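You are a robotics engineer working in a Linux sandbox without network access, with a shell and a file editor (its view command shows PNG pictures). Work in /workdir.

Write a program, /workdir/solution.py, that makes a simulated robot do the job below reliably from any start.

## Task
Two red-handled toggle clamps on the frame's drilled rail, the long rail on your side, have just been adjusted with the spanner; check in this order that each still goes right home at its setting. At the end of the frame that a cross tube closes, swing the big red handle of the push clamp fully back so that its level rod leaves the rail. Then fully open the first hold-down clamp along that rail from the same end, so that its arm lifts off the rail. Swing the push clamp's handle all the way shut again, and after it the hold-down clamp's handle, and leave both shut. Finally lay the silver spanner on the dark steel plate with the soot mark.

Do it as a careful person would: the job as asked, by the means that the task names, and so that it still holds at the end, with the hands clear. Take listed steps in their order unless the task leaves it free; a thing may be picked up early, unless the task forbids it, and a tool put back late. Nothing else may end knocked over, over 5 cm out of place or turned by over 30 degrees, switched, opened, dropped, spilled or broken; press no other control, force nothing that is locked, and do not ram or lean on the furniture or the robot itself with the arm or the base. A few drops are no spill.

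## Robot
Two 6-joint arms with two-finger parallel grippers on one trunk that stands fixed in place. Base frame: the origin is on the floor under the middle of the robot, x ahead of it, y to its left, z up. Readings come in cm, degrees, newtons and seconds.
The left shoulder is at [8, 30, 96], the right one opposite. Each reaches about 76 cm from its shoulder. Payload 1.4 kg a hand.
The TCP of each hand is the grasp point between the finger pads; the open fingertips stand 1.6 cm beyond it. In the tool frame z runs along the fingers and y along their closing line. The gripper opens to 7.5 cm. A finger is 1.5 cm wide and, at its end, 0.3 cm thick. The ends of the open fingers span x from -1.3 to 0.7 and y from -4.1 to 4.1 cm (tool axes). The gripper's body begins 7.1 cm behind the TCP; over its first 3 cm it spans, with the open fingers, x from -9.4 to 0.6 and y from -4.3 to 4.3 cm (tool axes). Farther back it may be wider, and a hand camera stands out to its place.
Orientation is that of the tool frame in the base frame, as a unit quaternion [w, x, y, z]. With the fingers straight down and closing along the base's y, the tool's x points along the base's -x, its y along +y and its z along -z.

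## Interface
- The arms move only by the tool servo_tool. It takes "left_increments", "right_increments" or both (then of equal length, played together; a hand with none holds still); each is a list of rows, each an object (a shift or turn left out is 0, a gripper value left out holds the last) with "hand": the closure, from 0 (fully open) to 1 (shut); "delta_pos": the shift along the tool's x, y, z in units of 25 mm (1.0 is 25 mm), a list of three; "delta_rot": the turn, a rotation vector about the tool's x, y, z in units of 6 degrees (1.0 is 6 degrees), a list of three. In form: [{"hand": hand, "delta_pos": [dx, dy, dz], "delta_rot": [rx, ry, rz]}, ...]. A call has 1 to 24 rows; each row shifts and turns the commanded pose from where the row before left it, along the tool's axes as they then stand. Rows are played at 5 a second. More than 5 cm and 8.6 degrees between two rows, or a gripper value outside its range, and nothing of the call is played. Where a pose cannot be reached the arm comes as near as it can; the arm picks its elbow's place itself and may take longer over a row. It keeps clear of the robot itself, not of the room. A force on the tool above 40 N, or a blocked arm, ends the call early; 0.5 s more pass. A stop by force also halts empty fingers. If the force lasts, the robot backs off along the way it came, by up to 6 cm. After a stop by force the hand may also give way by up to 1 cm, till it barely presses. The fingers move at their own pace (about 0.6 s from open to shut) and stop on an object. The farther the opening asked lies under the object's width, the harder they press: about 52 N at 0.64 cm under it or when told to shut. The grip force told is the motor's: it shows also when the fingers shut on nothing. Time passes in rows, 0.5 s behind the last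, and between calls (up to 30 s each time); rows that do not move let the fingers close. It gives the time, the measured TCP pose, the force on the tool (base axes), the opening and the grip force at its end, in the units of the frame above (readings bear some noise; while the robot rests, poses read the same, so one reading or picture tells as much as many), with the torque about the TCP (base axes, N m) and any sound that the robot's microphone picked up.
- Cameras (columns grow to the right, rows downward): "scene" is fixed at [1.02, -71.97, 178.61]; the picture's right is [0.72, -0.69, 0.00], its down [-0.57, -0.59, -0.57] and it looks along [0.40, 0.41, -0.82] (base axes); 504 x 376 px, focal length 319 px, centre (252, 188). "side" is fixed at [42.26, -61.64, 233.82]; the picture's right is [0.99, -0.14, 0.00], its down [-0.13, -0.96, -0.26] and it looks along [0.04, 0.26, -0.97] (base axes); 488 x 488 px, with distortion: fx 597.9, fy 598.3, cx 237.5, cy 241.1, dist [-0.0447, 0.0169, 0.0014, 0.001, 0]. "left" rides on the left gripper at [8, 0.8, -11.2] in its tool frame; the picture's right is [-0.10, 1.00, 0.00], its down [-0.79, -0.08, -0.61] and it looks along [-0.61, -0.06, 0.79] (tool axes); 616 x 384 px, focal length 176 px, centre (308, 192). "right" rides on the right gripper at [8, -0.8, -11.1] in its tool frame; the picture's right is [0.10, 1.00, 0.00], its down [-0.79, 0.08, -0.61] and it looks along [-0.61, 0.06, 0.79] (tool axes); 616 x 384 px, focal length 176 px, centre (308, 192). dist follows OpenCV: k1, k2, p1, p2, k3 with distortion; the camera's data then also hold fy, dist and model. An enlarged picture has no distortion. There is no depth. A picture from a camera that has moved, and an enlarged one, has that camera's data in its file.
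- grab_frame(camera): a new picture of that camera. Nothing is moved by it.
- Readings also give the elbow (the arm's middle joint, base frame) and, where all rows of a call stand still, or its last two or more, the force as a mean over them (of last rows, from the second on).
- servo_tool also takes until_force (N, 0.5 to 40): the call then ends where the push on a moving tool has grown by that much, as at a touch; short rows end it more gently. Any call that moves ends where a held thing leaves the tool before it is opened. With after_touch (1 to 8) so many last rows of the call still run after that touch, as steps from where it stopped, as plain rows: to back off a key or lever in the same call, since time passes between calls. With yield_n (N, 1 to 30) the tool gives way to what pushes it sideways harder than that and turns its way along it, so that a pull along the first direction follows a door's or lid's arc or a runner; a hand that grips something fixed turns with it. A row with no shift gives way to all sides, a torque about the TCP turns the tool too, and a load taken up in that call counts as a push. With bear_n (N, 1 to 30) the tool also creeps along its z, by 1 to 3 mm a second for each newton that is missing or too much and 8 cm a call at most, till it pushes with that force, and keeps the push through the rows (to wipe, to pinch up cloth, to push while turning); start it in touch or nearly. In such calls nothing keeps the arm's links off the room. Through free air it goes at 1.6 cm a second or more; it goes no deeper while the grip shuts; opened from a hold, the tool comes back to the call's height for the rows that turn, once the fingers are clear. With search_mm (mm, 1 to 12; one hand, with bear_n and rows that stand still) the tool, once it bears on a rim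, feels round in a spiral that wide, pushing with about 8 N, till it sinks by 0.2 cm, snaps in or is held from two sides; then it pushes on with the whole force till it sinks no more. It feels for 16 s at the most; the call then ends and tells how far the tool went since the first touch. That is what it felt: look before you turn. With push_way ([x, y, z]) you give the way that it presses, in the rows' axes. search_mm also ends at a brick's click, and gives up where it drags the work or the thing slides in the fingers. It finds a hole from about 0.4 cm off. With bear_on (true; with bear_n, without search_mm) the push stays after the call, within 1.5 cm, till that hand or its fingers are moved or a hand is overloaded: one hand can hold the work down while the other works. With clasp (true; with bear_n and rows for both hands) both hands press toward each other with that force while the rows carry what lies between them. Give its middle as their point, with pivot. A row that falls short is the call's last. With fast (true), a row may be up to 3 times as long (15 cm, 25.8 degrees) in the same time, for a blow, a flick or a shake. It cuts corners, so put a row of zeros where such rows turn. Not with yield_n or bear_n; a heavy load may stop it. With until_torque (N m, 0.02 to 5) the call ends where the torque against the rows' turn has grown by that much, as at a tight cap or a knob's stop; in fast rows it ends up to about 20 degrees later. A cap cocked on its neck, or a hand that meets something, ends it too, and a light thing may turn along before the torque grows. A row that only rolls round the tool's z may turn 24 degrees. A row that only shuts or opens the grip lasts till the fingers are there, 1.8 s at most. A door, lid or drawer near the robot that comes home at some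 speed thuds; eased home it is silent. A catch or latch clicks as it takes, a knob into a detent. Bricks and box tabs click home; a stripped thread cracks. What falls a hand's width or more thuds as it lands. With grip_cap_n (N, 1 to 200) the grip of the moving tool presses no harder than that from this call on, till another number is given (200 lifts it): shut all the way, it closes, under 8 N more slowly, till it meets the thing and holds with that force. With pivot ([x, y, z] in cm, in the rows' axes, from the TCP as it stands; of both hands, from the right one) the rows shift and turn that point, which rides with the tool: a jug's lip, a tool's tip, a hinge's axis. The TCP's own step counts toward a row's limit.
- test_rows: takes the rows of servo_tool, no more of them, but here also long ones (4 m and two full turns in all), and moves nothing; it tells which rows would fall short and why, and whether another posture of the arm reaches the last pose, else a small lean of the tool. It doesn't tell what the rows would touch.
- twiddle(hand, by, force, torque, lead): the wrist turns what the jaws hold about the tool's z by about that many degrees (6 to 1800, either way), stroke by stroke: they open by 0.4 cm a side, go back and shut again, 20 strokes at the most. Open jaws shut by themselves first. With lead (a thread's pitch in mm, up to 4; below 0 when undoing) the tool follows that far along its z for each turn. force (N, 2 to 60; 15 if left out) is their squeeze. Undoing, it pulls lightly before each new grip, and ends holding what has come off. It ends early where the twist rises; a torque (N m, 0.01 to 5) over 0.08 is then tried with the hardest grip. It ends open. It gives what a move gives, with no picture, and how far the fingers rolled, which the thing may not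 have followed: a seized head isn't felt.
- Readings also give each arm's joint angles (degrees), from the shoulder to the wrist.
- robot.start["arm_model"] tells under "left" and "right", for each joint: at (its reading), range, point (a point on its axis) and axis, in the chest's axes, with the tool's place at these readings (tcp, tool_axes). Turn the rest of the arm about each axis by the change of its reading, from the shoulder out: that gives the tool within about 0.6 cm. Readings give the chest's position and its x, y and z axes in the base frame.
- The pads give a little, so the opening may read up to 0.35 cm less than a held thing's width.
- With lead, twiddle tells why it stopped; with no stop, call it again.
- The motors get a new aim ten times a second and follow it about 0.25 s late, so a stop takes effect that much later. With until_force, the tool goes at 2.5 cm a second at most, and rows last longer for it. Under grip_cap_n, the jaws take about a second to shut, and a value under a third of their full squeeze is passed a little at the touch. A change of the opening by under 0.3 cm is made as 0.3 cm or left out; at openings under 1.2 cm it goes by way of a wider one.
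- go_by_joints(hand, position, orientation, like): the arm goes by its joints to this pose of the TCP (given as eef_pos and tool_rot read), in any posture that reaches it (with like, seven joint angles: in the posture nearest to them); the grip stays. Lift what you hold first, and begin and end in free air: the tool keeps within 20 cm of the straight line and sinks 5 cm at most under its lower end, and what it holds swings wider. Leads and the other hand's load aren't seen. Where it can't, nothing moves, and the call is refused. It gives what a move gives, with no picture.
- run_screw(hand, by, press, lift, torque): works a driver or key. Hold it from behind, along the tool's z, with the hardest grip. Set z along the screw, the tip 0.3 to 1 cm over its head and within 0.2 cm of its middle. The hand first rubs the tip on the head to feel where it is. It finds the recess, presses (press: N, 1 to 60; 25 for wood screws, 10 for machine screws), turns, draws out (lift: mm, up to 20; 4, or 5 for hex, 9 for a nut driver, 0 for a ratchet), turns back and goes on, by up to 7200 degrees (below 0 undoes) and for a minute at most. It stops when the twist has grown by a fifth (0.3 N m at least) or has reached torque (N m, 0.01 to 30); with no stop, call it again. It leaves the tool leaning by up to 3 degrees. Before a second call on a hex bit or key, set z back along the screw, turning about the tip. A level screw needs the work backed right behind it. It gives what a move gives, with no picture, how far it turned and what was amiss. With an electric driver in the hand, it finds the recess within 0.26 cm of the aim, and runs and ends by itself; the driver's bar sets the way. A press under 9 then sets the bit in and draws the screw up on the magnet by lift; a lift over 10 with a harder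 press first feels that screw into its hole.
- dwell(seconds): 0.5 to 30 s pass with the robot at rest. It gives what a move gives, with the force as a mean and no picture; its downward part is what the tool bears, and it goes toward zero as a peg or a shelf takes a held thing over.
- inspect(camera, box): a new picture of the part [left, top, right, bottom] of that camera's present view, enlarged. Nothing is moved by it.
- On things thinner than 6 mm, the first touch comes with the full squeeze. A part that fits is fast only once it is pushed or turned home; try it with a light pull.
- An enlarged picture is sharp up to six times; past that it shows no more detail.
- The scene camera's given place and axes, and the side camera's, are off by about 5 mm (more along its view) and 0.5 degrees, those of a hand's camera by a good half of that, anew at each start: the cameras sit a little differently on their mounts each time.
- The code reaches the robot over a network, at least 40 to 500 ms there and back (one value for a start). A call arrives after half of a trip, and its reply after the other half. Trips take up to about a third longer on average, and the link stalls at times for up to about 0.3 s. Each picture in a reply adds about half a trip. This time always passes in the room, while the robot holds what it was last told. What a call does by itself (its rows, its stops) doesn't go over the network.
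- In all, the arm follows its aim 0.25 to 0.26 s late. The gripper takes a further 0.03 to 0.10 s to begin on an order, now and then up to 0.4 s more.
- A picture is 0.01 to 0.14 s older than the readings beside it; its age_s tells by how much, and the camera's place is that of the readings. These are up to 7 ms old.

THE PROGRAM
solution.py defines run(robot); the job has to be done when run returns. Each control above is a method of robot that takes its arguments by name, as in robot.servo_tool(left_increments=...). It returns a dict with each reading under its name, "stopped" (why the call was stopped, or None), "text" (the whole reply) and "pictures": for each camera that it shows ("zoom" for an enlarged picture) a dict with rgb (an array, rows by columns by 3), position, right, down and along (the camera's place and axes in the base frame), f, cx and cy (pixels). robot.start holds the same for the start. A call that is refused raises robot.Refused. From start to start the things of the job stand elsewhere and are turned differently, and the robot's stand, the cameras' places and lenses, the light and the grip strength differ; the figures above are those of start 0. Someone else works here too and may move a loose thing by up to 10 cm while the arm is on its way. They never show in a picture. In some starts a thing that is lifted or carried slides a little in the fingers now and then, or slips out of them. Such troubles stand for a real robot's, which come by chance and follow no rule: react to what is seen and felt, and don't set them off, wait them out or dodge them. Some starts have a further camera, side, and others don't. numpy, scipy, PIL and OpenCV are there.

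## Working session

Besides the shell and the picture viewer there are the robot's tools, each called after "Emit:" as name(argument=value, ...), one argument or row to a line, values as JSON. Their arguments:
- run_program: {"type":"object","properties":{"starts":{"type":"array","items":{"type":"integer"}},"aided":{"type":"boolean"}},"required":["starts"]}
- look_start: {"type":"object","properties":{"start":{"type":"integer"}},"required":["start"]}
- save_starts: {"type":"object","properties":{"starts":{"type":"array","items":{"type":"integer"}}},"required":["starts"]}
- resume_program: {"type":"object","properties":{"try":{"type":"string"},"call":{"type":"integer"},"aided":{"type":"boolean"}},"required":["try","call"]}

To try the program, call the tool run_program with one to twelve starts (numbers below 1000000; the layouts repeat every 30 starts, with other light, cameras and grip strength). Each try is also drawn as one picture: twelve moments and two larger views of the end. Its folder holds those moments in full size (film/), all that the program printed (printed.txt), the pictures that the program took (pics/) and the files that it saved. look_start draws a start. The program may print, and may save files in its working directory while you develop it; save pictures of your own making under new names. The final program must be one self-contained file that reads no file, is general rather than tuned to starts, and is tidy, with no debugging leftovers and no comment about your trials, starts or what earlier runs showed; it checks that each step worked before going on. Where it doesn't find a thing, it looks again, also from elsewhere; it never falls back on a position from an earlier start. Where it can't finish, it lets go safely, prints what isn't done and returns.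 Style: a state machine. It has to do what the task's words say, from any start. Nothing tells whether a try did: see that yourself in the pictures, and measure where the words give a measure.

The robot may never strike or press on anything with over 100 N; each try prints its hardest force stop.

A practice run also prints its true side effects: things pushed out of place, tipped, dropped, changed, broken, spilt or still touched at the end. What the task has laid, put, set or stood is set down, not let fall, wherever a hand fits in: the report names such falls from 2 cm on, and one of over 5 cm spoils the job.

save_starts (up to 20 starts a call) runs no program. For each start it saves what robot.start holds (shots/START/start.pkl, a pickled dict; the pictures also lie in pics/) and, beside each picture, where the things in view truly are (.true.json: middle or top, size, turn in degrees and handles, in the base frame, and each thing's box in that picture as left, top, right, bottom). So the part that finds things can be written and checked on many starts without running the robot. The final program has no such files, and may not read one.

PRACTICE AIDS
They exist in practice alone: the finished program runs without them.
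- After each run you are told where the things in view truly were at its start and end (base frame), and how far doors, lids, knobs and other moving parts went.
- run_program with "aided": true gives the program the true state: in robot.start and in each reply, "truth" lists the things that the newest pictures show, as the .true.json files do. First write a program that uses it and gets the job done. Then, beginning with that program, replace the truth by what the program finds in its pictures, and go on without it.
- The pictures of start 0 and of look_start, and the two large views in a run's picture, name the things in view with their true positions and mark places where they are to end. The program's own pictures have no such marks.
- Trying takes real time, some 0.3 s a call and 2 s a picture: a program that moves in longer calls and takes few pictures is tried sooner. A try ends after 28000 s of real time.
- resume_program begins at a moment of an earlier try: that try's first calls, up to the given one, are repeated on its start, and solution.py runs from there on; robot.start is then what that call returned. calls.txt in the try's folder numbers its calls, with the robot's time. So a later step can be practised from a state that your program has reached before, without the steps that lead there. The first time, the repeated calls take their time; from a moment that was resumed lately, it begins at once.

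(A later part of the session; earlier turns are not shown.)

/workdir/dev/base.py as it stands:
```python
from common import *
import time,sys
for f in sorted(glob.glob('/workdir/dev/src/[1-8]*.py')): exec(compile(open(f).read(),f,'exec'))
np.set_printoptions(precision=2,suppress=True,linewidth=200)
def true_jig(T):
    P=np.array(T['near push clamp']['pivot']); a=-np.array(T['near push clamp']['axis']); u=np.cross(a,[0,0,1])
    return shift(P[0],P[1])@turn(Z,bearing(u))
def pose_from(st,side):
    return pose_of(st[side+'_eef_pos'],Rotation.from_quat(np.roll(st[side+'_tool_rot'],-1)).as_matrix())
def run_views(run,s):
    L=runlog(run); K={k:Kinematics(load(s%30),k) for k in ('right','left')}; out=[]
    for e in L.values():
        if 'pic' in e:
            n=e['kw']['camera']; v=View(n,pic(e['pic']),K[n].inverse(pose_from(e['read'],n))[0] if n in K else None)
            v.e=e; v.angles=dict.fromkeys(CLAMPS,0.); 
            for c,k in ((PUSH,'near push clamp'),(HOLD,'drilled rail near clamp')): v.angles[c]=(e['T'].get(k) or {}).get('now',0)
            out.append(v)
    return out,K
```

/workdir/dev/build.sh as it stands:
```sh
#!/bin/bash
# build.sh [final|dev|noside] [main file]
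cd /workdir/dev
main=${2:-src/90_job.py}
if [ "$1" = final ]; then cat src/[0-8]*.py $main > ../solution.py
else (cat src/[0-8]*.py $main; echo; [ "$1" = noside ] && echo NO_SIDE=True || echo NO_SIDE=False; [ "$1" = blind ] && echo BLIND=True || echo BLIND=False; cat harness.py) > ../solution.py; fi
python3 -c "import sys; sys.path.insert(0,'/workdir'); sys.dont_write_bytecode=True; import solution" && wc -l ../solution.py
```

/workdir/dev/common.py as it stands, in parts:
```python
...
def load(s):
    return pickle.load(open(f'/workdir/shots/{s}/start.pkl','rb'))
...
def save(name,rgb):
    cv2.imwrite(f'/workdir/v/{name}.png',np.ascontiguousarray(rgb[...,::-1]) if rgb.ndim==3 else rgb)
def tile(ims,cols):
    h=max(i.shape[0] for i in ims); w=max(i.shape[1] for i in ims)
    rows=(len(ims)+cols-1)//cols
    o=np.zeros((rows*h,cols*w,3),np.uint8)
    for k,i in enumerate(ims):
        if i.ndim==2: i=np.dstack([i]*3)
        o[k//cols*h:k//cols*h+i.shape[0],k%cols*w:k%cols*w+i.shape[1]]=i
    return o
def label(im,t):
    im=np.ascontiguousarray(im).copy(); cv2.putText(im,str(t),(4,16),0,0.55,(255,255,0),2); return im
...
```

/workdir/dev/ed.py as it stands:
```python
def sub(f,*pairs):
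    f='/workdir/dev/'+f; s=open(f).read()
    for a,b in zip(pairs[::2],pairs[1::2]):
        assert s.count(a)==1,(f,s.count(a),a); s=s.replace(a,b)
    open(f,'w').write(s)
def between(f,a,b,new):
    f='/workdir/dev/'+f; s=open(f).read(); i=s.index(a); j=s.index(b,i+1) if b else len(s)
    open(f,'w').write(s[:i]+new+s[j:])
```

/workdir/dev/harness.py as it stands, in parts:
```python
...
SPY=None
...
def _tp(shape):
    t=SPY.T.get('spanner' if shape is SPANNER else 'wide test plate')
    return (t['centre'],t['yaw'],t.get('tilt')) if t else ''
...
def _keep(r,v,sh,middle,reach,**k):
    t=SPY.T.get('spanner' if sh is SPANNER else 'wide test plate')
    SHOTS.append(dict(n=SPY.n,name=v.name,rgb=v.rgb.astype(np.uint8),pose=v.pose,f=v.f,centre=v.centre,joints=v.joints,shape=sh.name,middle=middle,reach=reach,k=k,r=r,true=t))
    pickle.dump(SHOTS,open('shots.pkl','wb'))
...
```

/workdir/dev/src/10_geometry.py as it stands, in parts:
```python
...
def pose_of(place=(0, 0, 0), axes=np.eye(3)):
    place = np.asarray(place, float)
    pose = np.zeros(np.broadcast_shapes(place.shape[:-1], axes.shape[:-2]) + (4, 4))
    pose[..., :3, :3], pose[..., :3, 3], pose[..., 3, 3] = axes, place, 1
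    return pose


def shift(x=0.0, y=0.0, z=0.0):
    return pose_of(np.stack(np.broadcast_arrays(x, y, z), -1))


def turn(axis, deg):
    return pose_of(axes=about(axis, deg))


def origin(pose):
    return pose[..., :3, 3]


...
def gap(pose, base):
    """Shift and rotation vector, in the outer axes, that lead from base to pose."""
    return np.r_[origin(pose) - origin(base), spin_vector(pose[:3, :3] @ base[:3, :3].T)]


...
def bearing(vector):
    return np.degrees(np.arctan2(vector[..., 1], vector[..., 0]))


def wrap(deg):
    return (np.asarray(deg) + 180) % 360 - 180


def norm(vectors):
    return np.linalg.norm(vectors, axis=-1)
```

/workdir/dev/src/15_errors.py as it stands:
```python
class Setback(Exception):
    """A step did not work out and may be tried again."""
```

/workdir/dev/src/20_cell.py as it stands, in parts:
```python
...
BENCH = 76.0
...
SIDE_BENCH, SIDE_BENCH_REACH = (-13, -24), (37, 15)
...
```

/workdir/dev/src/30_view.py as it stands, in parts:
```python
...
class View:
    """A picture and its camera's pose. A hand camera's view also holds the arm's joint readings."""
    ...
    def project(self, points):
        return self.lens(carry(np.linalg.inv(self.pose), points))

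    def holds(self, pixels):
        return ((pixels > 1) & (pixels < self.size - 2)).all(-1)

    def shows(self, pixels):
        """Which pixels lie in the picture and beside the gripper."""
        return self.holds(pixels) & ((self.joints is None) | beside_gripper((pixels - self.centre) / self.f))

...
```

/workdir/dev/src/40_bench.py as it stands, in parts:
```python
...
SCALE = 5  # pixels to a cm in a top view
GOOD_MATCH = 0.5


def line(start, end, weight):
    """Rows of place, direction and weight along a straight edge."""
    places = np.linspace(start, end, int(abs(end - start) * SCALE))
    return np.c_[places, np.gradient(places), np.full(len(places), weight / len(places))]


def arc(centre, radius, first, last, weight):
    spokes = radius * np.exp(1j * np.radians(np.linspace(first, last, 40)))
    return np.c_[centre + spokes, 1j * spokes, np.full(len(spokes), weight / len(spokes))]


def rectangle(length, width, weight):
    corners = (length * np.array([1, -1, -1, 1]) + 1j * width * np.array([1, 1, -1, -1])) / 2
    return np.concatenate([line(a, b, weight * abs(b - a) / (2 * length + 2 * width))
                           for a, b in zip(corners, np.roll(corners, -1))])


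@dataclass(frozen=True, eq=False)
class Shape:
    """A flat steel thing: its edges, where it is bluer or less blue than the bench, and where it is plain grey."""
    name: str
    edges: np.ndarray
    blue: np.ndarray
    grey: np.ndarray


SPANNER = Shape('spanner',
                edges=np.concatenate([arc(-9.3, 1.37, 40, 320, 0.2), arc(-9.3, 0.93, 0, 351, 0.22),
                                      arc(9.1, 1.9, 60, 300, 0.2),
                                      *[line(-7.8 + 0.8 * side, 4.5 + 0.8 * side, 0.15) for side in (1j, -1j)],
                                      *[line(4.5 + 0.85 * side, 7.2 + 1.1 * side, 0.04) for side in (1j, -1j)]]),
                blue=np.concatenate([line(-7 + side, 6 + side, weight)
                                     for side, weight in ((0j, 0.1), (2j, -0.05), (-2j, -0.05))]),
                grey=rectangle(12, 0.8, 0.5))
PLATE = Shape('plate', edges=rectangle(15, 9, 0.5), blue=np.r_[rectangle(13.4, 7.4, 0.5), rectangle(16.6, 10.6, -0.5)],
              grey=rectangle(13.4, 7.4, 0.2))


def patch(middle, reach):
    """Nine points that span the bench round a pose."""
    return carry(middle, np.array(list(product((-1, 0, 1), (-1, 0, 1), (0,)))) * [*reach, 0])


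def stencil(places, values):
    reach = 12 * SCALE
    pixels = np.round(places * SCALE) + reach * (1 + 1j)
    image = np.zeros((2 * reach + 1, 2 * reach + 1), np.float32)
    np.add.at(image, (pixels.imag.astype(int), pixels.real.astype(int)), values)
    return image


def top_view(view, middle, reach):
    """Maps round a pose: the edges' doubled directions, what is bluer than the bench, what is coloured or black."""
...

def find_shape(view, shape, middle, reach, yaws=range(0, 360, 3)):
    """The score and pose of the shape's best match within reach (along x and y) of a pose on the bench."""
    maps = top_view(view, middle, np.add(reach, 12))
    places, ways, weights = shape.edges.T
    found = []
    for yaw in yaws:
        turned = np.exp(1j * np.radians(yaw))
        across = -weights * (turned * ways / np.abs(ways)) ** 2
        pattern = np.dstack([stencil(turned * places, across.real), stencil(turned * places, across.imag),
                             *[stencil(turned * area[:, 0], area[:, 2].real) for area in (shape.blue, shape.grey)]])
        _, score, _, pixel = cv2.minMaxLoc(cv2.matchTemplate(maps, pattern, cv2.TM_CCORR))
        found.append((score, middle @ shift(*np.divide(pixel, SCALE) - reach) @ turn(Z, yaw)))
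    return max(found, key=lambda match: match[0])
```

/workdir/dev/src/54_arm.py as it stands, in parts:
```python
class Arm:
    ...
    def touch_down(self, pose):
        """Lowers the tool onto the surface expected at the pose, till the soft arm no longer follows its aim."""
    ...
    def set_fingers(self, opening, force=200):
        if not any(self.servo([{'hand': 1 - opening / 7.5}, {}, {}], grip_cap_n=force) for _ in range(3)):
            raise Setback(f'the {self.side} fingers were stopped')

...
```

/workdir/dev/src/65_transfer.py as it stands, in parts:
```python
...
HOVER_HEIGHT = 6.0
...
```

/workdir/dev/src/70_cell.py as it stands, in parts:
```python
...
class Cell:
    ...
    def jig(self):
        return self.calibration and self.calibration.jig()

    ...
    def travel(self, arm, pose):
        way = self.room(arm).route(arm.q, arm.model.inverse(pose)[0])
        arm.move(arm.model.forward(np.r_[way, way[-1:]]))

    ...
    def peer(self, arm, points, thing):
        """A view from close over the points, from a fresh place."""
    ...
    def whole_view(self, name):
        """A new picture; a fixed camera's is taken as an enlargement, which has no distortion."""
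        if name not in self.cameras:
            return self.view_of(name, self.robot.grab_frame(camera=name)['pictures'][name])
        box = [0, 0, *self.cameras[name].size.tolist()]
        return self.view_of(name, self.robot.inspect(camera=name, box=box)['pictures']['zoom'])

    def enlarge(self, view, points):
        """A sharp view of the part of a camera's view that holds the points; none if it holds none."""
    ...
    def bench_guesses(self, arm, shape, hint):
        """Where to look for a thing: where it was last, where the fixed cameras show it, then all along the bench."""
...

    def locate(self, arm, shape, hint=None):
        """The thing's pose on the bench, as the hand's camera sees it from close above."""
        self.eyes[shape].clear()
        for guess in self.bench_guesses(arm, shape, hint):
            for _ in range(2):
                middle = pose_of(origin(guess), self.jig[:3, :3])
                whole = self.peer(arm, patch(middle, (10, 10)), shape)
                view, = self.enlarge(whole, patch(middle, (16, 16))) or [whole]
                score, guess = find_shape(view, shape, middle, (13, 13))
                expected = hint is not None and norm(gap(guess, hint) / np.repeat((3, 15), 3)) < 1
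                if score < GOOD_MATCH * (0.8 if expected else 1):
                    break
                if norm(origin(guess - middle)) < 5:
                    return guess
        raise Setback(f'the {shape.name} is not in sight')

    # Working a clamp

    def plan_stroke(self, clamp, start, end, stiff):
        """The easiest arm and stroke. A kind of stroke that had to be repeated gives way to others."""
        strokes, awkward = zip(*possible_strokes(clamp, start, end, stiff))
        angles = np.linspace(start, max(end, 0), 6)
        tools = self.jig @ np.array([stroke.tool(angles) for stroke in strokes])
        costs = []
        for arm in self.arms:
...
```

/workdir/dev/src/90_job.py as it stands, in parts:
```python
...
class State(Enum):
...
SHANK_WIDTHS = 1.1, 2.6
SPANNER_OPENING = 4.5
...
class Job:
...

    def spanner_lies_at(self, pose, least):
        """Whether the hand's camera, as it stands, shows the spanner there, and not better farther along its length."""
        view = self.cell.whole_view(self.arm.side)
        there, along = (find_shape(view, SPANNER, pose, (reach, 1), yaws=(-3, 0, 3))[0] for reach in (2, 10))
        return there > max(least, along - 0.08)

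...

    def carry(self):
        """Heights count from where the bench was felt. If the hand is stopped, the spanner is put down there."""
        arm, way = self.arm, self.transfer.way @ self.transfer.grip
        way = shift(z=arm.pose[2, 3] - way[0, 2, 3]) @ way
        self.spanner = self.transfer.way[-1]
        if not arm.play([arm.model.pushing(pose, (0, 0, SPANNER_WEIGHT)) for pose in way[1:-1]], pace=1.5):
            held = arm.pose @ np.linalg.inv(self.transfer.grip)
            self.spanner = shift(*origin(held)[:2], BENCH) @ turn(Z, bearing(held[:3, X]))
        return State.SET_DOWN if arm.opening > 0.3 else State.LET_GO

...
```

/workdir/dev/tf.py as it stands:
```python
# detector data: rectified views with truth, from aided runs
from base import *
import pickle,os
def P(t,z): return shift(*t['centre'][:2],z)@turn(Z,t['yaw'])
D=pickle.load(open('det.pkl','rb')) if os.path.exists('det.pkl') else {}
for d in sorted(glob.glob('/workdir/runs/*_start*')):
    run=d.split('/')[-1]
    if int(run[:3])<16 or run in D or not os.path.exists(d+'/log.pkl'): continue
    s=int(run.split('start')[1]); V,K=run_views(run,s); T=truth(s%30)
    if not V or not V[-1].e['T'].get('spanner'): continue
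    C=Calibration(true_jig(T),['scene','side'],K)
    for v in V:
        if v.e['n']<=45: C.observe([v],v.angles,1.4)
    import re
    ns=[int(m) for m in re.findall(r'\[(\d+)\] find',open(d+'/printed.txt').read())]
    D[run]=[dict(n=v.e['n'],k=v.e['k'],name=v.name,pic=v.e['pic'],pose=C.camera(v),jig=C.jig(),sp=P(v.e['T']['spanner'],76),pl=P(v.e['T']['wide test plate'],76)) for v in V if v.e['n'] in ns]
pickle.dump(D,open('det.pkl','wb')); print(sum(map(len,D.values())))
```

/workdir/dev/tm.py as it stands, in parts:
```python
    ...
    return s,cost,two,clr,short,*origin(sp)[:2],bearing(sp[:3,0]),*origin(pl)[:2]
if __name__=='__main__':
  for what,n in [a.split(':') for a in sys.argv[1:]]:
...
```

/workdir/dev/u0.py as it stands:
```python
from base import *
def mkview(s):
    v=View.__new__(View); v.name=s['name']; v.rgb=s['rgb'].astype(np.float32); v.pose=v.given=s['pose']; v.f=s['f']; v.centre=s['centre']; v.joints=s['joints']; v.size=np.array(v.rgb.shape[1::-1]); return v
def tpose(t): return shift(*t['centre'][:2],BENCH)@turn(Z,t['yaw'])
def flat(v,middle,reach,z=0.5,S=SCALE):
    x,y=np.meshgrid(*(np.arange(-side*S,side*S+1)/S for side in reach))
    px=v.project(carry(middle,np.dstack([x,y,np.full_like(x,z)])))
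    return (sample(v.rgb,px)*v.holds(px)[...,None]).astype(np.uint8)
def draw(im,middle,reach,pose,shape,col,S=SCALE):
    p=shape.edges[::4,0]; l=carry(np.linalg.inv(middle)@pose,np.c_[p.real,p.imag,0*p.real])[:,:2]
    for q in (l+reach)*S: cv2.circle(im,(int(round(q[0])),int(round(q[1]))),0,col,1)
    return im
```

View /workdir/v/p.png

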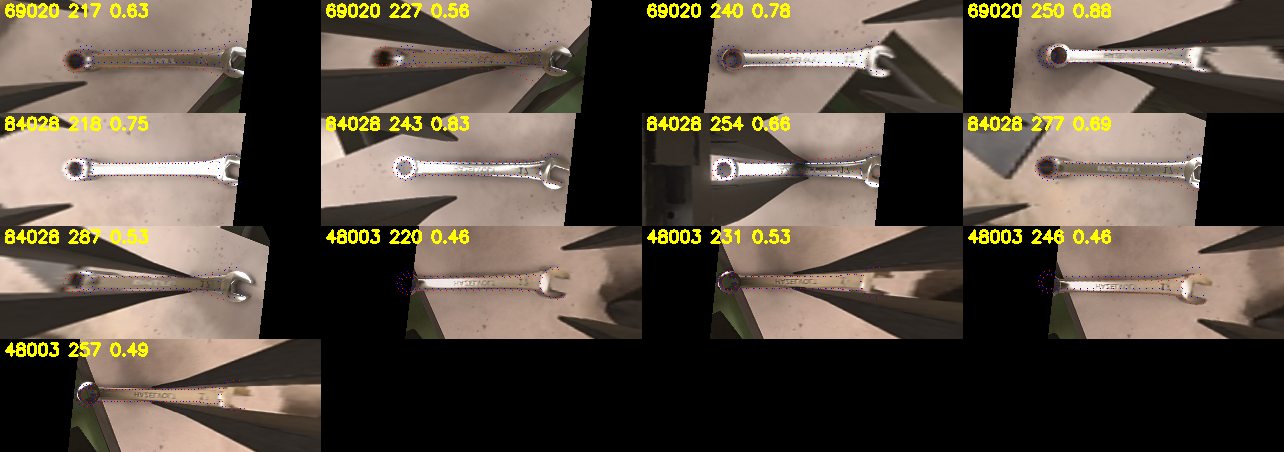

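```bash
cd /workdir/dev; time python3 tf.py; cat > u2.py <<'E'
from u0 import *
from multiprocessing import Pool
cv2.setNumThreads(1)
D=pickle.load(open('det.pkl','rb'))
PARTS=[arc(-9.3, 1.37, 40, 320, 1), arc(-9.3, 0.93, 0, 351, 1),arc(9.1, 1.9, 60, 300, 1),*[line(-7.8 + 0.8 * side, 4.5 + 0.8 * side, 1) for side in (1j, -1j)]]
def cands(view,shape,middle,reach):
    maps = top_view(view, middle, np.add(reach, 12)); E=maps[...,0]+1j*maps[...,1]
    places, ways, weights = shape.edges.T; found=[]
    for yaw in range(0,360,3):
        turned = np.exp(1j * np.radians(yaw))
        across = -weights * (turned * ways / np.abs(ways)) ** 2
        pattern = np.dstack([stencil(turned * places, across.real), stencil(turned * places, across.imag),
                             *[stencil(turned * area[:, 0], area[:, 2].real) for area in (shape.blue, shape.grey)]])
        _, score, _, pixel = cv2.minMaxLoc(cv2.matchTemplate(maps, pattern, cv2.TM_CCORR))
        o=[]
        for P in PARTS:
            best=[]
            for d in (0,-.2,.2):
                px=np.round(turned*(P[:,0]+d*1j*P[:,1]/abs(P[:,1]))*SCALE)+12*SCALE*(1+1j)+complex(*pixel); e=E[px.imag.astype(int),px.real.astype(int)]
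                best.append((-(e*np.conj((turned*P[:,1]/abs(P[:,1]))**2)).real).mean())
            o.append(best)
        o=np.array(o)
        p=middle @ shift(*np.divide(pixel, SCALE) - reach) @ turn(Z, yaw)
        found.append([score,*origin(p)[:2],bearing(p[:3,0]),*o[:,0],*o.max(1)])
    return np.array(found)
def job(a):
    run,e=a
    v=View(e['name'],pic(e['pic']),np.zeros(6) if e['name']=='right' else None); v.pose=e['pose']
    vis=v.holds(v.project(patch(e['sp'],(11,1.6)))).all()
    return dict(run=run,e=e,vis=vis,c=cands(v,SPANNER,e['jig']@shift(*SIDE_BENCH,BENCH),SIDE_BENCH_REACH))
if __name__=='__main__':
    A=[(r,e) for r,L in D.items() for e in L if e['k']=='inspect']; print(len(A),flush=True)
    pickle.dump(Pool(2).map(job,A),open('u2.pkl','wb'))
E
time python3 u2.py
```

```text
736
606
Still running in the background as job /tmp/bash_jobs.1000/281c4b0706c0 (pid 7656).
real	2m12.572s
user	1m16.144s
sys	0m6.291s
```

```bash
cd /workdir/dev; cat > u3.py <<'E'
from u0 import *
R=pickle.load(open('u2.pkl','rb'))
for r in R:
    c=r['c']; sp=r['e']['sp']; d=norm(c[:,1:3]-origin(sp)[:2]); a=np.abs(wrap(2*(c[:,3]-bearing(sp[:3,0]))))/2
    r['t']=(d<4)&(a<8); r['f']=(d>6)|(a>15)
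def ring(c): return c[:,9:11].mean(1)
def sh(c): return c[:,12:14].min(1)
F={'plain':lambda c:c[:,0],
   'shank.3':lambda c:c[:,0]-0.6*np.maximum(0.3-sh(c),0),
   'shank.4':lambda c:c[:,0]-0.6*np.maximum(0.4-sh(c),0),
   'shank0.3':lambda c:c[:,0]-0.6*np.maximum(0.3-c[:,7:9].min(1),0),
   'both.3':lambda c:c[:,0]-0.6*np.maximum(0.3-np.minimum(sh(c),ring(c)),0),
   'diff':lambda c:c[:,0]-0.15*np.abs(c[:,7]-c[:,8]),
   'diff2':lambda c:c[:,0]-0.25*np.abs(c[:,12]-c[:,13]),
}
if __name__=='__main__':
  for name in('right','scene','side'):
    Q=[r for r in R if r['e']['name']==name]; print(name,len(Q),sum(r['vis'] for r in Q))
    for k,f in F.items():
        T=np.array([np.max(f(r['c'])[r['t']],initial=0) for r in Q]); G=np.array([f(r['c'])[r['f']].max() for r in Q]); V=np.array([r['vis'] for r in Q])
        print(f'  {k:9s}','T',np.percentile(T[V],[2,5,10,25,50]),'F',np.percentile(G,[100,99,97,90,50]),'win',(T>G)[V].mean().round(3))
  ims=[]
  Q=[r for r in R if r['e']['name']=='right']
  def show(r,i,tag):
    e=r['e']; c=r['c'][i]; v=View('right',pic(e['pic']),np.zeros(6)); v.pose=e['pose']; m=shift(c[1],c[2],BENCH)@turn(Z,c[3])
    ims.append(label(flat(v,m,(15,6),S=8),f"{tag}{r['run'][9:]} {c[0]:.2f} {c[12]:.1f} {c[13]:.1f}"))
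  for r in sorted([r for r in Q if r['vis'] and r['t'].any()],key=lambda r:F['shank.3'](r['c'])[r['t']].max())[:18]: show(r,np.where(r['t'],r['c'][:,0],-9).argmax(),'T')
  for r in sorted(Q,key=lambda r:-r['c'][r['f'],0].max())[:18]: show(r,np.where(r['f'],r['c'][:,0],-9).argmax(),'F')
  save('p',tile(ims,6))
E
python3 u3.py
```

```text
right 398 251
  plain     T [0.57 0.61 0.62 0.66 0.75] F [0.64 0.62 0.6  0.55 0.46] win 0.988
  shank.3   T [0.57 0.61 0.62 0.66 0.75] F [0.64 0.62 0.59 0.53 0.4 ] win 0.988
  shank.4   T [0.57 0.61 0.62 0.66 0.75] F [0.64 0.61 0.56 0.5  0.38] win 1.0
  shank0.3  T [0.57 0.61 0.62 0.66 0.75] F [0.64 0.62 0.58 0.52 0.4 ] win 0.992
  both.3    T [0.57 0.61 0.62 0.66 0.75] F [0.64 0.62 0.59 0.53 0.4 ] win 0.988
  diff      T [0.53 0.58 0.61 0.63 0.74] F [0.6  0.57 0.56 0.5  0.42] win 1.0
  diff2     T [0.53 0.56 0.58 0.63 0.73] F [0.59 0.57 0.53 0.49 0.41] win 1.0
scene 118 118
  plain     T [0.49 0.5  0.52 0.57 0.66] F [0.58 0.57 0.53 0.5  0.46] win 0.966
  shank.3   T [0.49 0.5  0.52 0.57 0.66] F [0.58 0.57 0.5  0.48 0.44] win 0.983
  shank.4   T [0.48 0.49 0.52 0.57 0.66] F [0.58 0.57 0.48 0.47 0.42] win 1.0
  shank0.3  T [0.45 0.49 0.52 0.57 0.66] F [0.57 0.56 0.49 0.47 0.43] win 0.992
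  both.3    T [0.49 0.5  0.52 0.57 0.66] F [0.58 0.57 0.5  0.48 0.44] win 0.983
  diff      T [0.44 0.46 0.48 0.56 0.63] F [0.54 0.54 0.49 0.47 0.43] win 0.975
  diff2     T [0.43 0.44 0.47 0.56 0.64] F [0.54 0.53 0.49 0.47 0.42] win 0.975
side 90 90
  plain     T [0.   0.32 0.42 0.6  0.74] F [0.59 0.58 0.55 0.54 0.46] win 0.889
  shank.3   T [0.   0.26 0.42 0.6  0.74] F [0.59 0.55 0.54 0.53 0.44] win 0.889
  shank.4   T [0.   0.23 0.42 0.6  0.74] F [0.59 0.55 0.5  0.48 0.43] win 0.889
  shank0.3  T [0.   0.26 0.42 0.6  0.74] F [0.59 0.55 0.51 0.49 0.44] win 0.889
  both.3    T [0.   0.26 0.42 0.6  0.74] F [0.59 0.55 0.54 0.53 0.44] win 0.9
  diff      T [0.   0.32 0.4  0.58 0.72] F [0.57 0.53 0.52 0.49 0.43] win 0.889
  diff2     T [0.   0.3  0.39 0.57 0.71] F [0.56 0.52 0.51 0.49 0.41] win 0.889
```

View /workdir/v/p.png

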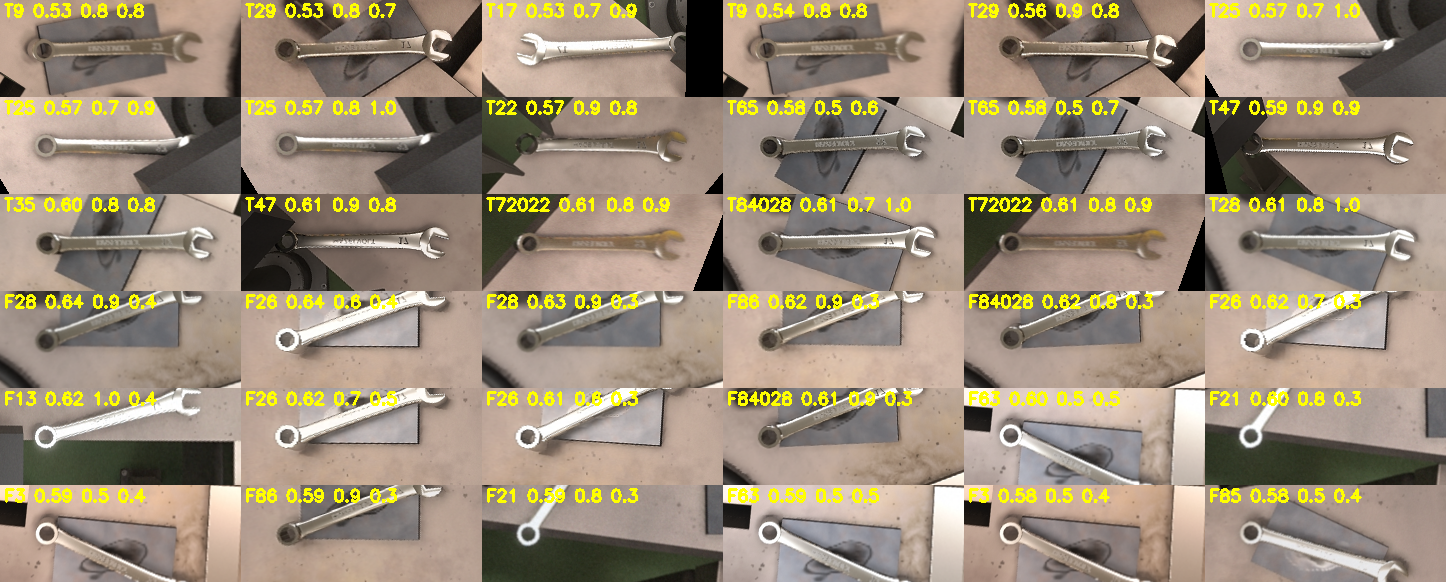

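```bash
cd /workdir/dev; cat > u4.py <<'E'
from u3 import *
F={'plain':lambda c:c[:,0]}
for tau,k in ((.5,.6),(.6,.4),(.6,.6),(.6,1),(.7,.5),(.7,.8),(.8,.4)):
    F[f'w{tau} {k}']=lambda c,tau=tau,k=k:c[:,0]-k*np.maximum(tau-sh(c),0)
for tau,k in ((.5,.6),(.6,.6)):
    F[f'n{tau} {k}']=lambda c,tau=tau,k=k:c[:,0]-k*np.maximum(tau-c[:,7:9].min(1),0)
for name in('right','scene','side'):
    Q=[r for r in R if r['e']['name']==name]; print(name,len(Q),sum(r['vis'] for r in Q))
    for k,f in F.items():
        T=np.array([np.max(f(r['c'])[r['t']],initial=0) for r in Q]); G=np.array([f(r['c'])[r['f']].max() for r in Q]); V=np.array([r['vis'] for r in Q])
        print(f'  {k:9s}','T',np.percentile(T[V],[0,2,5,10,25,50]),'F',np.percentile(G,[100,99,97,90,50]),'win',(T>G)[V].mean().round(3),'margin',np.percentile((T-G)[V],[0,2,10]))
E
python3 u4.py
```

```text
right 398 251
  plain     T [0.53 0.57 0.61 0.62 0.66 0.75] F [0.64 0.62 0.6  0.55 0.46] win 0.988 margin [-0.02  0.05  0.1 ]
  w0.5 0.6  T [0.53 0.57 0.61 0.62 0.66 0.75] F [0.61 0.56 0.51 0.45 0.35] win 1.0 margin [0.06 0.1  0.22]
  w0.6 0.4  T [0.53 0.57 0.61 0.62 0.66 0.75] F [0.58 0.55 0.5  0.44 0.35] win 1.0 margin [0.08 0.12 0.23]
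  w0.6 0.6  T [0.53 0.57 0.61 0.62 0.66 0.75] F [0.56 0.52 0.48 0.43 0.33] win 1.0 margin [0.09 0.16 0.26]
  w0.6 1    T [0.53 0.57 0.61 0.62 0.66 0.75] F [0.56 0.49 0.46 0.42 0.32] win 1.0 margin [0.09 0.2  0.27]
  w0.7 0.5  T [0.53 0.56 0.6  0.62 0.66 0.75] F [0.56 0.49 0.46 0.42 0.32] win 1.0 margin [0.09 0.19 0.27]
  w0.7 0.8  T [0.52 0.56 0.58 0.61 0.66 0.75] F [0.56 0.46 0.44 0.4  0.3 ] win 1.0 margin [0.09 0.21 0.29]
  w0.8 0.4  T [0.51 0.53 0.57 0.6  0.65 0.75] F [0.56 0.47 0.45 0.4  0.31] win 1.0 margin [0.11 0.17 0.25]
  n0.5 0.6  T [0.52 0.56 0.6  0.62 0.66 0.75] F [0.58 0.55 0.49 0.44 0.34] win 1.0 margin [0.07 0.12 0.23]
  n0.6 0.6  T [0.52 0.54 0.59 0.62 0.65 0.75] F [0.56 0.49 0.46 0.42 0.32] win 1.0 margin [0.1  0.18 0.26]
scene 118 118
  plain     T [0.44 0.49 0.5  0.52 0.57 0.66] F [0.58 0.57 0.53 0.5  0.46] win 0.966 margin [-0.03 -0.    0.07]
  w0.5 0.6  T [0.43 0.48 0.49 0.52 0.57 0.66] F [0.54 0.53 0.48 0.47 0.4 ] win 1.0 margin [0.   0.06 0.09]
  w0.6 0.4  T [0.43 0.47 0.48 0.51 0.57 0.66] F [0.51 0.5  0.48 0.46 0.39] win 1.0 margin [0.01 0.04 0.11]
  w0.6 0.6  T [0.43 0.46 0.48 0.51 0.57 0.66] F [0.48 0.48 0.47 0.46 0.39] win 1.0 margin [0.03 0.04 0.12]
  w0.6 1    T [0.43 0.46 0.47 0.51 0.57 0.66] F [0.48 0.48 0.47 0.45 0.39] win 1.0 margin [0.   0.05 0.12]
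  w0.7 0.5  T [0.41 0.43 0.45 0.49 0.57 0.65] F [0.48 0.47 0.46 0.44 0.37] win 1.0 margin [0.01 0.05 0.12]
  w0.7 0.8  T [0.39 0.4  0.41 0.48 0.56 0.65] F [0.48 0.47 0.46 0.43 0.35] win 0.983 margin [-0.03  0.05  0.12]
  w0.8 0.4  T [0.38 0.39 0.42 0.45 0.56 0.65] F [0.47 0.45 0.44 0.42 0.35] win 1.0 margin [0.01 0.03 0.12]
  n0.5 0.6  T [0.41 0.43 0.47 0.5  0.57 0.66] F [0.54 0.53 0.48 0.47 0.4 ] win 0.992 margin [-0.01  0.    0.1 ]
  n0.6 0.6  T [0.35 0.38 0.44 0.48 0.57 0.65] F [0.48 0.48 0.47 0.45 0.37] win 0.966 margin [-0.06 -0.01  0.11]
side 90 90
  plain     T [0.   0.   0.32 0.42 0.6  0.74] F [0.59 0.58 0.55 0.54 0.46] win 0.889 margin [-0.45 -0.43 -0.01]
  w0.5 0.6  T [0.   0.   0.18 0.41 0.6  0.74] F [0.59 0.54 0.5  0.46 0.41] win 0.889 margin [-0.45 -0.43 -0.02]
  w0.6 0.4  T [0.   0.   0.19 0.37 0.6  0.73] F [0.57 0.51 0.5  0.45 0.41] win 0.889 margin [-0.45 -0.39 -0.05]
  w0.6 0.6  T [0.   0.   0.12 0.37 0.59 0.73] F [0.56 0.5  0.48 0.45 0.4 ] win 0.889 margin [-0.45 -0.43 -0.06]
  w0.6 1    T [0.   0.   0.03 0.37 0.59 0.73] F [0.55 0.5  0.48 0.45 0.4 ] win 0.889 margin [-0.46 -0.44 -0.06]
  w0.7 0.5  T [0.   0.   0.11 0.34 0.57 0.73] F [0.52 0.5  0.48 0.45 0.39] win 0.889 margin [-0.43 -0.41 -0.09]
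  w0.7 0.8  T [0.   0.   0.02 0.32 0.57 0.73] F [0.49 0.49 0.47 0.45 0.39] win 0.889 margin [-0.46 -0.42 -0.11]
  w0.8 0.4  T [0.   0.   0.11 0.3  0.57 0.72] F [0.49 0.49 0.46 0.43 0.36] win 0.889 margin [-0.41 -0.38 -0.09]
  n0.5 0.6  T [0.   0.   0.17 0.37 0.6  0.73] F [0.59 0.51 0.49 0.45 0.4 ] win 0.889 margin [-0.45 -0.43 -0.05]
  n0.6 0.6  T [0.   0.   0.11 0.34 0.59 0.72] F [0.53 0.5  0.48 0.45 0.39] win 0.889 margin [-0.45 -0.43 -0.09]
```

```bash
cd /workdir/dev; python3 - <<'E'
from ed import *
between('src/40_bench.py','@dataclass(frozen=True, eq=False)\nclass Shape:','PLATE = Shape(','''@dataclass(frozen=True, eq=False)
class Shape:
    """A flat steel thing: its edges, where it is bluer or less blue than the bench, and where it is plain grey.

    Each of its sides has to show, so that one straight edge of something else does not pass for it.
    """
    name: str
    edges: np.ndarray
    blue: np.ndarray
    grey: np.ndarray
    sides: tuple = ()


SHANK = tuple(line(-7.8 + 0.8 * side, 4.5 + 0.8 * side, 0.15) for side in (1j, -1j))
SPANNER = Shape('spanner',
                edges=np.concatenate([arc(-9.3, 1.37, 40, 320, 0.2), arc(-9.3, 0.93, 0, 351, 0.22),
                                      arc(9.1, 1.9, 60, 300, 0.2), *SHANK,
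                                      *[line(4.5 + 0.85 * side, 7.2 + 1.1 * side, 0.04) for side in (1j, -1j)]]),
                blue=np.concatenate([line(-7 + side, 6 + side, weight)
                                     for side, weight in ((0j, 0.1), (2j, -0.05), (-2j, -0.05))]),
                grey=rectangle(12, 0.8, 0.5), sides=SHANK)
HELD_SPANNER = replace(SPANNER, sides=())
''')
sub('src/40_bench.py','GOOD_MATCH = 0.5\n','GOOD_MATCH, SURE_MATCH = 0.5, 0.58\n',
'def find_shape(','''def support(maps, centre, turned, edge):
    """How well an edge of a shape lies, give or take a pixel, on edges of its own direction in a top view."""
    places, ways = turned * edge[:, 0], turned * edge[:, 1] / np.abs(edge[:, 1])
    pixels = np.round(centre + places * SCALE + np.outer((-1j, 0, 1j), ways))
    seen = maps[pixels.imag.astype(int), pixels.real.astype(int), :2] @ [1, 1j]
    return (-seen / ways ** 2).real.mean(1).max()


def find_shape(''',
'''        found.append((score, middle''','''        centre = complex(*np.add(pixel, 12 * SCALE))
        score -= max([0, *(0.6 - support(maps, centre, turned, side) for side in shape.sides)])
        found.append((score, middle''')
between('src/70_cell.py','    def locate(self','    # Working a clamp','''    def look_closely(self, arm, shape, guess):
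        """The score and pose of the best match near a guess. One that lies well off it is looked at once more."""
        for _ in range(2):
            middle = pose_of(origin(guess), self.jig[:3, :3])
            whole = self.peer(arm, patch(middle, (10, 10)), shape)
            view, = self.enlarge(whole, patch(middle, (20, 20))) or [whole]
            score, guess = find_shape(view, shape, middle, (18, 18))
            if score < 0.8 * GOOD_MATCH or norm(origin(guess - middle)) < 5:
                return score, guess
        return 0, guess

    def locate(self, arm, shape, hint=None):
        """The thing's pose on the bench. A doubtful match counts only where it was expected or no better one shows."""
        self.eyes[shape].clear()
        best, pose = GOOD_MATCH, None
        for guess in self.bench_guesses(arm, shape, hint):
            score, found = self.look_closely(arm, shape, guess)
            expected = hint is not None and norm(gap(found, hint) / np.repeat((3, 15), 3)) < 1
            if score > (0.8 * GOOD_MATCH if expected else SURE_MATCH):
                return found
            if score > best:
                best, pose = score, found
        if pose is None:
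            raise Setback(f'the {shape.name} is not in sight')
        return pose

''')
between('src/90_job.py','    def spanner_lies_at(','    def carry(self)','''    def spanner_lies_at(self, pose, held):
        """Whether the hand's camera, as it stands, shows the spanner there, and not better farther along its length.

        When it is held, the fingers hide its shank and the low camera stretches it.
        """
        view = self.cell.whole_view(self.arm.side)
        shape, play, least = (HELD_SPANNER, 3, 0) if held else (SPANNER, 2, GOOD_MATCH / 2)
        there, along = (find_shape(view, shape, pose, (reach, 1), yaws=(-3, 0, 3))[0] for reach in (play, 10))
        return there > max(least, along - 0.08)

    def pick_up(self):
        """The spanner may be moved at any time, so it is looked at from just above and once more in the fingers.

        If this fails, its place is forgotten and the whole bench is searched anew.
        """
        arm, way = self.arm, self.transfer.way @ self.transfer.grip
        seen, self.spanner = self.spanner, None
        self.failed.append(way[0])
        arm.set_fingers(SPANNER_OPENING)
        self.cell.travel(arm, shift(z=HOVER_HEIGHT) @ way[0])
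        if not self.spanner_lies_at(seen, held=False):
            return State.SURVEY_BENCH
        arm.touch_down(way[0])
        arm.set_fingers(0)
        if not SHANK_WIDTHS[0] < arm.opening < SHANK_WIDTHS[1]:
            raise Setback("the fingers missed the spanner's shank")
        if not self.spanner_lies_at(self.transfer.way[0], held=True):
            raise Setback('the fingers hold the spanner at the wrong place')
        self.failed.pop()
        return State.CARRY

''')
sub('harness.py',"t=SPY.T.get('spanner' if shape is SPANNER else","t=SPY.T.get('spanner' if shape.name=='spanner' else","t=SPY.T.get('spanner' if sh is SPANNER else","t=SPY.T.get('spanner' if sh.name=='spanner' else")
E
cat > u5.py <<'E'
from u0 import *
D=pickle.load(open('det.pkl','rb')); H=[];G=[];ims=[]
for run,L in D.items():
    if '72022' in run: continue
    log={e['n']:e for e in pickle.load(open(f'../runs/{run}/log.pkl','rb'))}; last=None
    for e in L:
        if e['name']!='right': continue
        v=View(e['name'],pic(e['pic']),np.zeros(6)); v.pose=e['pose']
        if e['k']=='inspect': last=(v,e); continue
        if last is None or norm(gap(last[1]['sp'],e['sp'])/np.repeat((1,5),3))>1: continue
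        p=find_shape(last[0],SPANNER,e['sp'],(4,4),range(-6,7,3))[1]; held=log[e['n']]['read']['right_grip_width']<3
        if held: G.append([find_shape(v,HELD_SPANNER,p,(r,1),yaws=(-3,0,3))[0] for r in (2,3,4,10)])
        else:
            H.append([find_shape(v,s,p,(r,1),yaws=(-3,0,3))[0] for s in (HELD_SPANNER,SPANNER) for r in (2,10)])
H=np.array(H);G=np.array(G); print(len(H),len(G)); print(H[np.argsort(H[:,2])[:8]]); print(np.sort(H[:,3]-H[:,2])[-5:])
for i in range(3): print(np.sort(G[:,3]-G[:,i])[-8:])
S=[s for s in pickle.load(open('../runs/030_start72022/shots.pkl','rb')) if s['shape']=='spanner']
print('hover false',np.array([find_shape(mkview(s),SPANNER,s['middle'],s['reach'],**s['k'])[0] for s in S if s['k'] and s['reach'][0]==2]))
for s in [s for s in S if not s['k']][:9]:
    t=time.time(); r=find_shape(mkview(s),SPANNER,s['middle'],s['reach'] if s['name']!='right' else (18,18)); print(s['name'],round(r[0],2),origin(r[1]),round(time.time()-t,1))
E
python3 u5.py; awk 'NR>50 && NR<200 {printf "%s%.1f ", (substr($4,1,1)=="s"?"":substr($4,1,1)), $2-p} {p=$2}' ../runs/029_start69020/calls.txt
```

```text
84 17
[[0.38 0.38 0.29 0.29]
 [0.32 0.32 0.32 0.32]
 [0.32 0.32 0.32 0.32]
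 [0.59 0.58 0.33 0.33]
 [0.53 0.56 0.34 0.39]
 [0.36 0.36 0.36 0.36]
 [0.38 0.38 0.38 0.38]
 [0.6  0.6  0.41 0.4 ]]
[0.01 0.01 0.01 0.03 0.05]
[0.   0.   0.01 0.01 0.01 0.03 0.04 0.09]
[0.   0.   0.01 0.01 0.01 0.02 0.03 0.09]
[0.   0.   0.   0.   0.01 0.01 0.01 0.02]
hover false [-0.22 -0.46 -0.05 -0.23 -0.4   0.09  0.06 -0.48 -0.13 -0.08 -0.16 -0.22 -0.04 -0.2  -0.15 -0.4   0.02  0.09 -0.01 -0.03 -0.46 -0.2  -0.24 -0.12]
scene 0.48 [ 20.51 -48.84  76.  ] 2.0
side 0.43 [  5.72 -44.98  76.  ] 2.5
right 0.64 [ 19.91 -48.23  76.  ] 1.8
right 0.6 [ 19.91 -48.03  76.  ] 1.6
right 0.63 [ 19.91 -48.03  76.  ] 1.6
right 0.64 [ 19.91 -48.03  76.  ] 1.6
right 0.64 [ 19.91 -48.03  76.  ] 1.6
right 0.66 [ 20.51 -48.04  76.  ] 1.6
right 0.08 [ 47.51 -49.15  76.  ] 1.5
1.4 1.3 1.4 1.3 1.4 1.3 1.3 1.4 1.5 1.1 1.2 1.1 1.8 1.9 1.8 4.0 i0.2 i0.5 1.5 5.8 2.5 g0.3 i0.3 1.1 1.8 1.5 1.6 1.5 1.4 1.3 1.5 1.6 1.7 5.8 1.7 i0.3 i0.3 2.0 4.3 g0.3 i0.3 1.2 1.0 1.7 1.0 2.3 1.2 1.1 1.2 1.1 1.1 1.2 1.1 1.2 1.1 1.1 1.2 1.5 1.6 1.7 4.8 i0.2 i0.4 2.0 5.7 g0.3 i0.4 1.1 1.7 0.9 2.6 1.3 1.2 1.1 1.2 1.1 1.1 1.2 1.1 1.2 1.1 1.2 1.3 1.3 1.4 1.3 1.4 1.3 1.1 1.2 1.3 1.1 1.2 1.1 1.6 1.5 1.8 4.1 i0.2 i0.4 2.0 4.8 g0.2 i0.4 1.1 1.0 1.8 2.1 1.1 1.2 1.1 1.2 1.1 1.2 1.1 1.1 1.2 1.2 1.2 1.1 1.1 1.8 2.4 1.7 4.5 i0.3 i0.4 1.7 5.7 2.9 g0.3 i0.3 1.3 1.8 0.9 1.6 1.5 1.6 1.3 1.3 1.6 2.4 1.5 5.8 2.9 i0.3 i0.3 i0.4 i1.8 
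```

```bash
cd /workdir/dev; python3 - <<'E'
from ed import *
sub('src/90_job.py','(HELD_SPANNER, 3, 0) if held else (SPANNER, 2, GOOD_MATCH / 2)','(HELD_SPANNER, 4, 0) if held else (SPANNER, 2, GOOD_MATCH / 3)')
E
cat > u6.py <<'E'
from u0 import *
from multiprocessing import Pool
import builtins
cv2.setNumThreads(1)
D=pickle.load(open('det.pkl','rb'))
def job(a):
    run,e=a
    v=View(e['name'],pic(e['pic']),np.zeros(6) if e['name']=='right' else None); v.pose=e['pose']
    vis=v.shows(v.project(patch(e['pl'],(7.5,4.5)))).all(); middle=e['jig']@shift(*SIDE_BENCH,BENCH); reach=(42,22); shape=PLATE
    maps = top_view(v, middle, np.add(reach, 12)); places, ways, weights = shape.edges.T; T=F=(-9,None)
    c=(origin(np.linalg.inv(middle)@e['pl'])[:2]+reach)*SCALE
    for yaw in range(0,180,3):
        turned = np.exp(1j * np.radians(yaw)); across = -weights * (turned * ways / np.abs(ways)) ** 2
        pattern = np.dstack([stencil(turned * places, across.real), stencil(turned * places, across.imag),*[stencil(turned * area[:, 0], area[:, 2].real) for area in (shape.blue, shape.grey)]])
        m=cv2.matchTemplate(maps, pattern, cv2.TM_CCORR); k=cv2.circle(np.zeros(m.shape,np.uint8),tuple(int(x) for x in c),2*SCALE+2,1,-1); k2=cv2.circle(np.ones(m.shape,np.uint8),tuple(int(x) for x in c),4*SCALE,0,-1)
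        o=[]
        for kk in (k,k2):
            _,s,_,px=cv2.minMaxLoc(m,kk); o.append((s,middle @ shift(*np.divide(px, SCALE) - reach) @ turn(Z, yaw)))
        T=max(T,o[0],key=lambda a:a[0]);F=max(F,o[1],key=lambda a:a[0])
    return dict(run=run,name=e['name'],vis=vis,t=T[0],f=F[0],ct=flat(v,T[1],(15,7),S=8),cf=flat(v,F[1],(15,7),S=8))
A=[(r,e) for r,L in D.items() for e in L[:14] if e['k']=='inspect' and e['name']=='right'][::2]
R=Pool(2).map(job,A); T=sorted([r for r in R if r['vis']],key=lambda r:r['t']); F=sorted(R,key=lambda r:-r['f'])
print(len(R),len(T),np.array([r['t'] for r in T[:10]]),np.array([r['f'] for r in F[:10]]),np.sort([r['t']-r['f'] for r in T])[:6])
E
timeout 560 python3 u6.py; ./build.sh dev
```

```text
154 116 [0.29 0.3  0.32 0.32 0.33 0.36 0.37 0.45 0.46 0.46] [0.81 0.71 0.68 0.66 0.66 0.57 0.56 0.55 0.55 0.55] [-0.49 -0.38 -0.37 -0.37 -0.34 -0.1 ]
1546 ../solution.py
```

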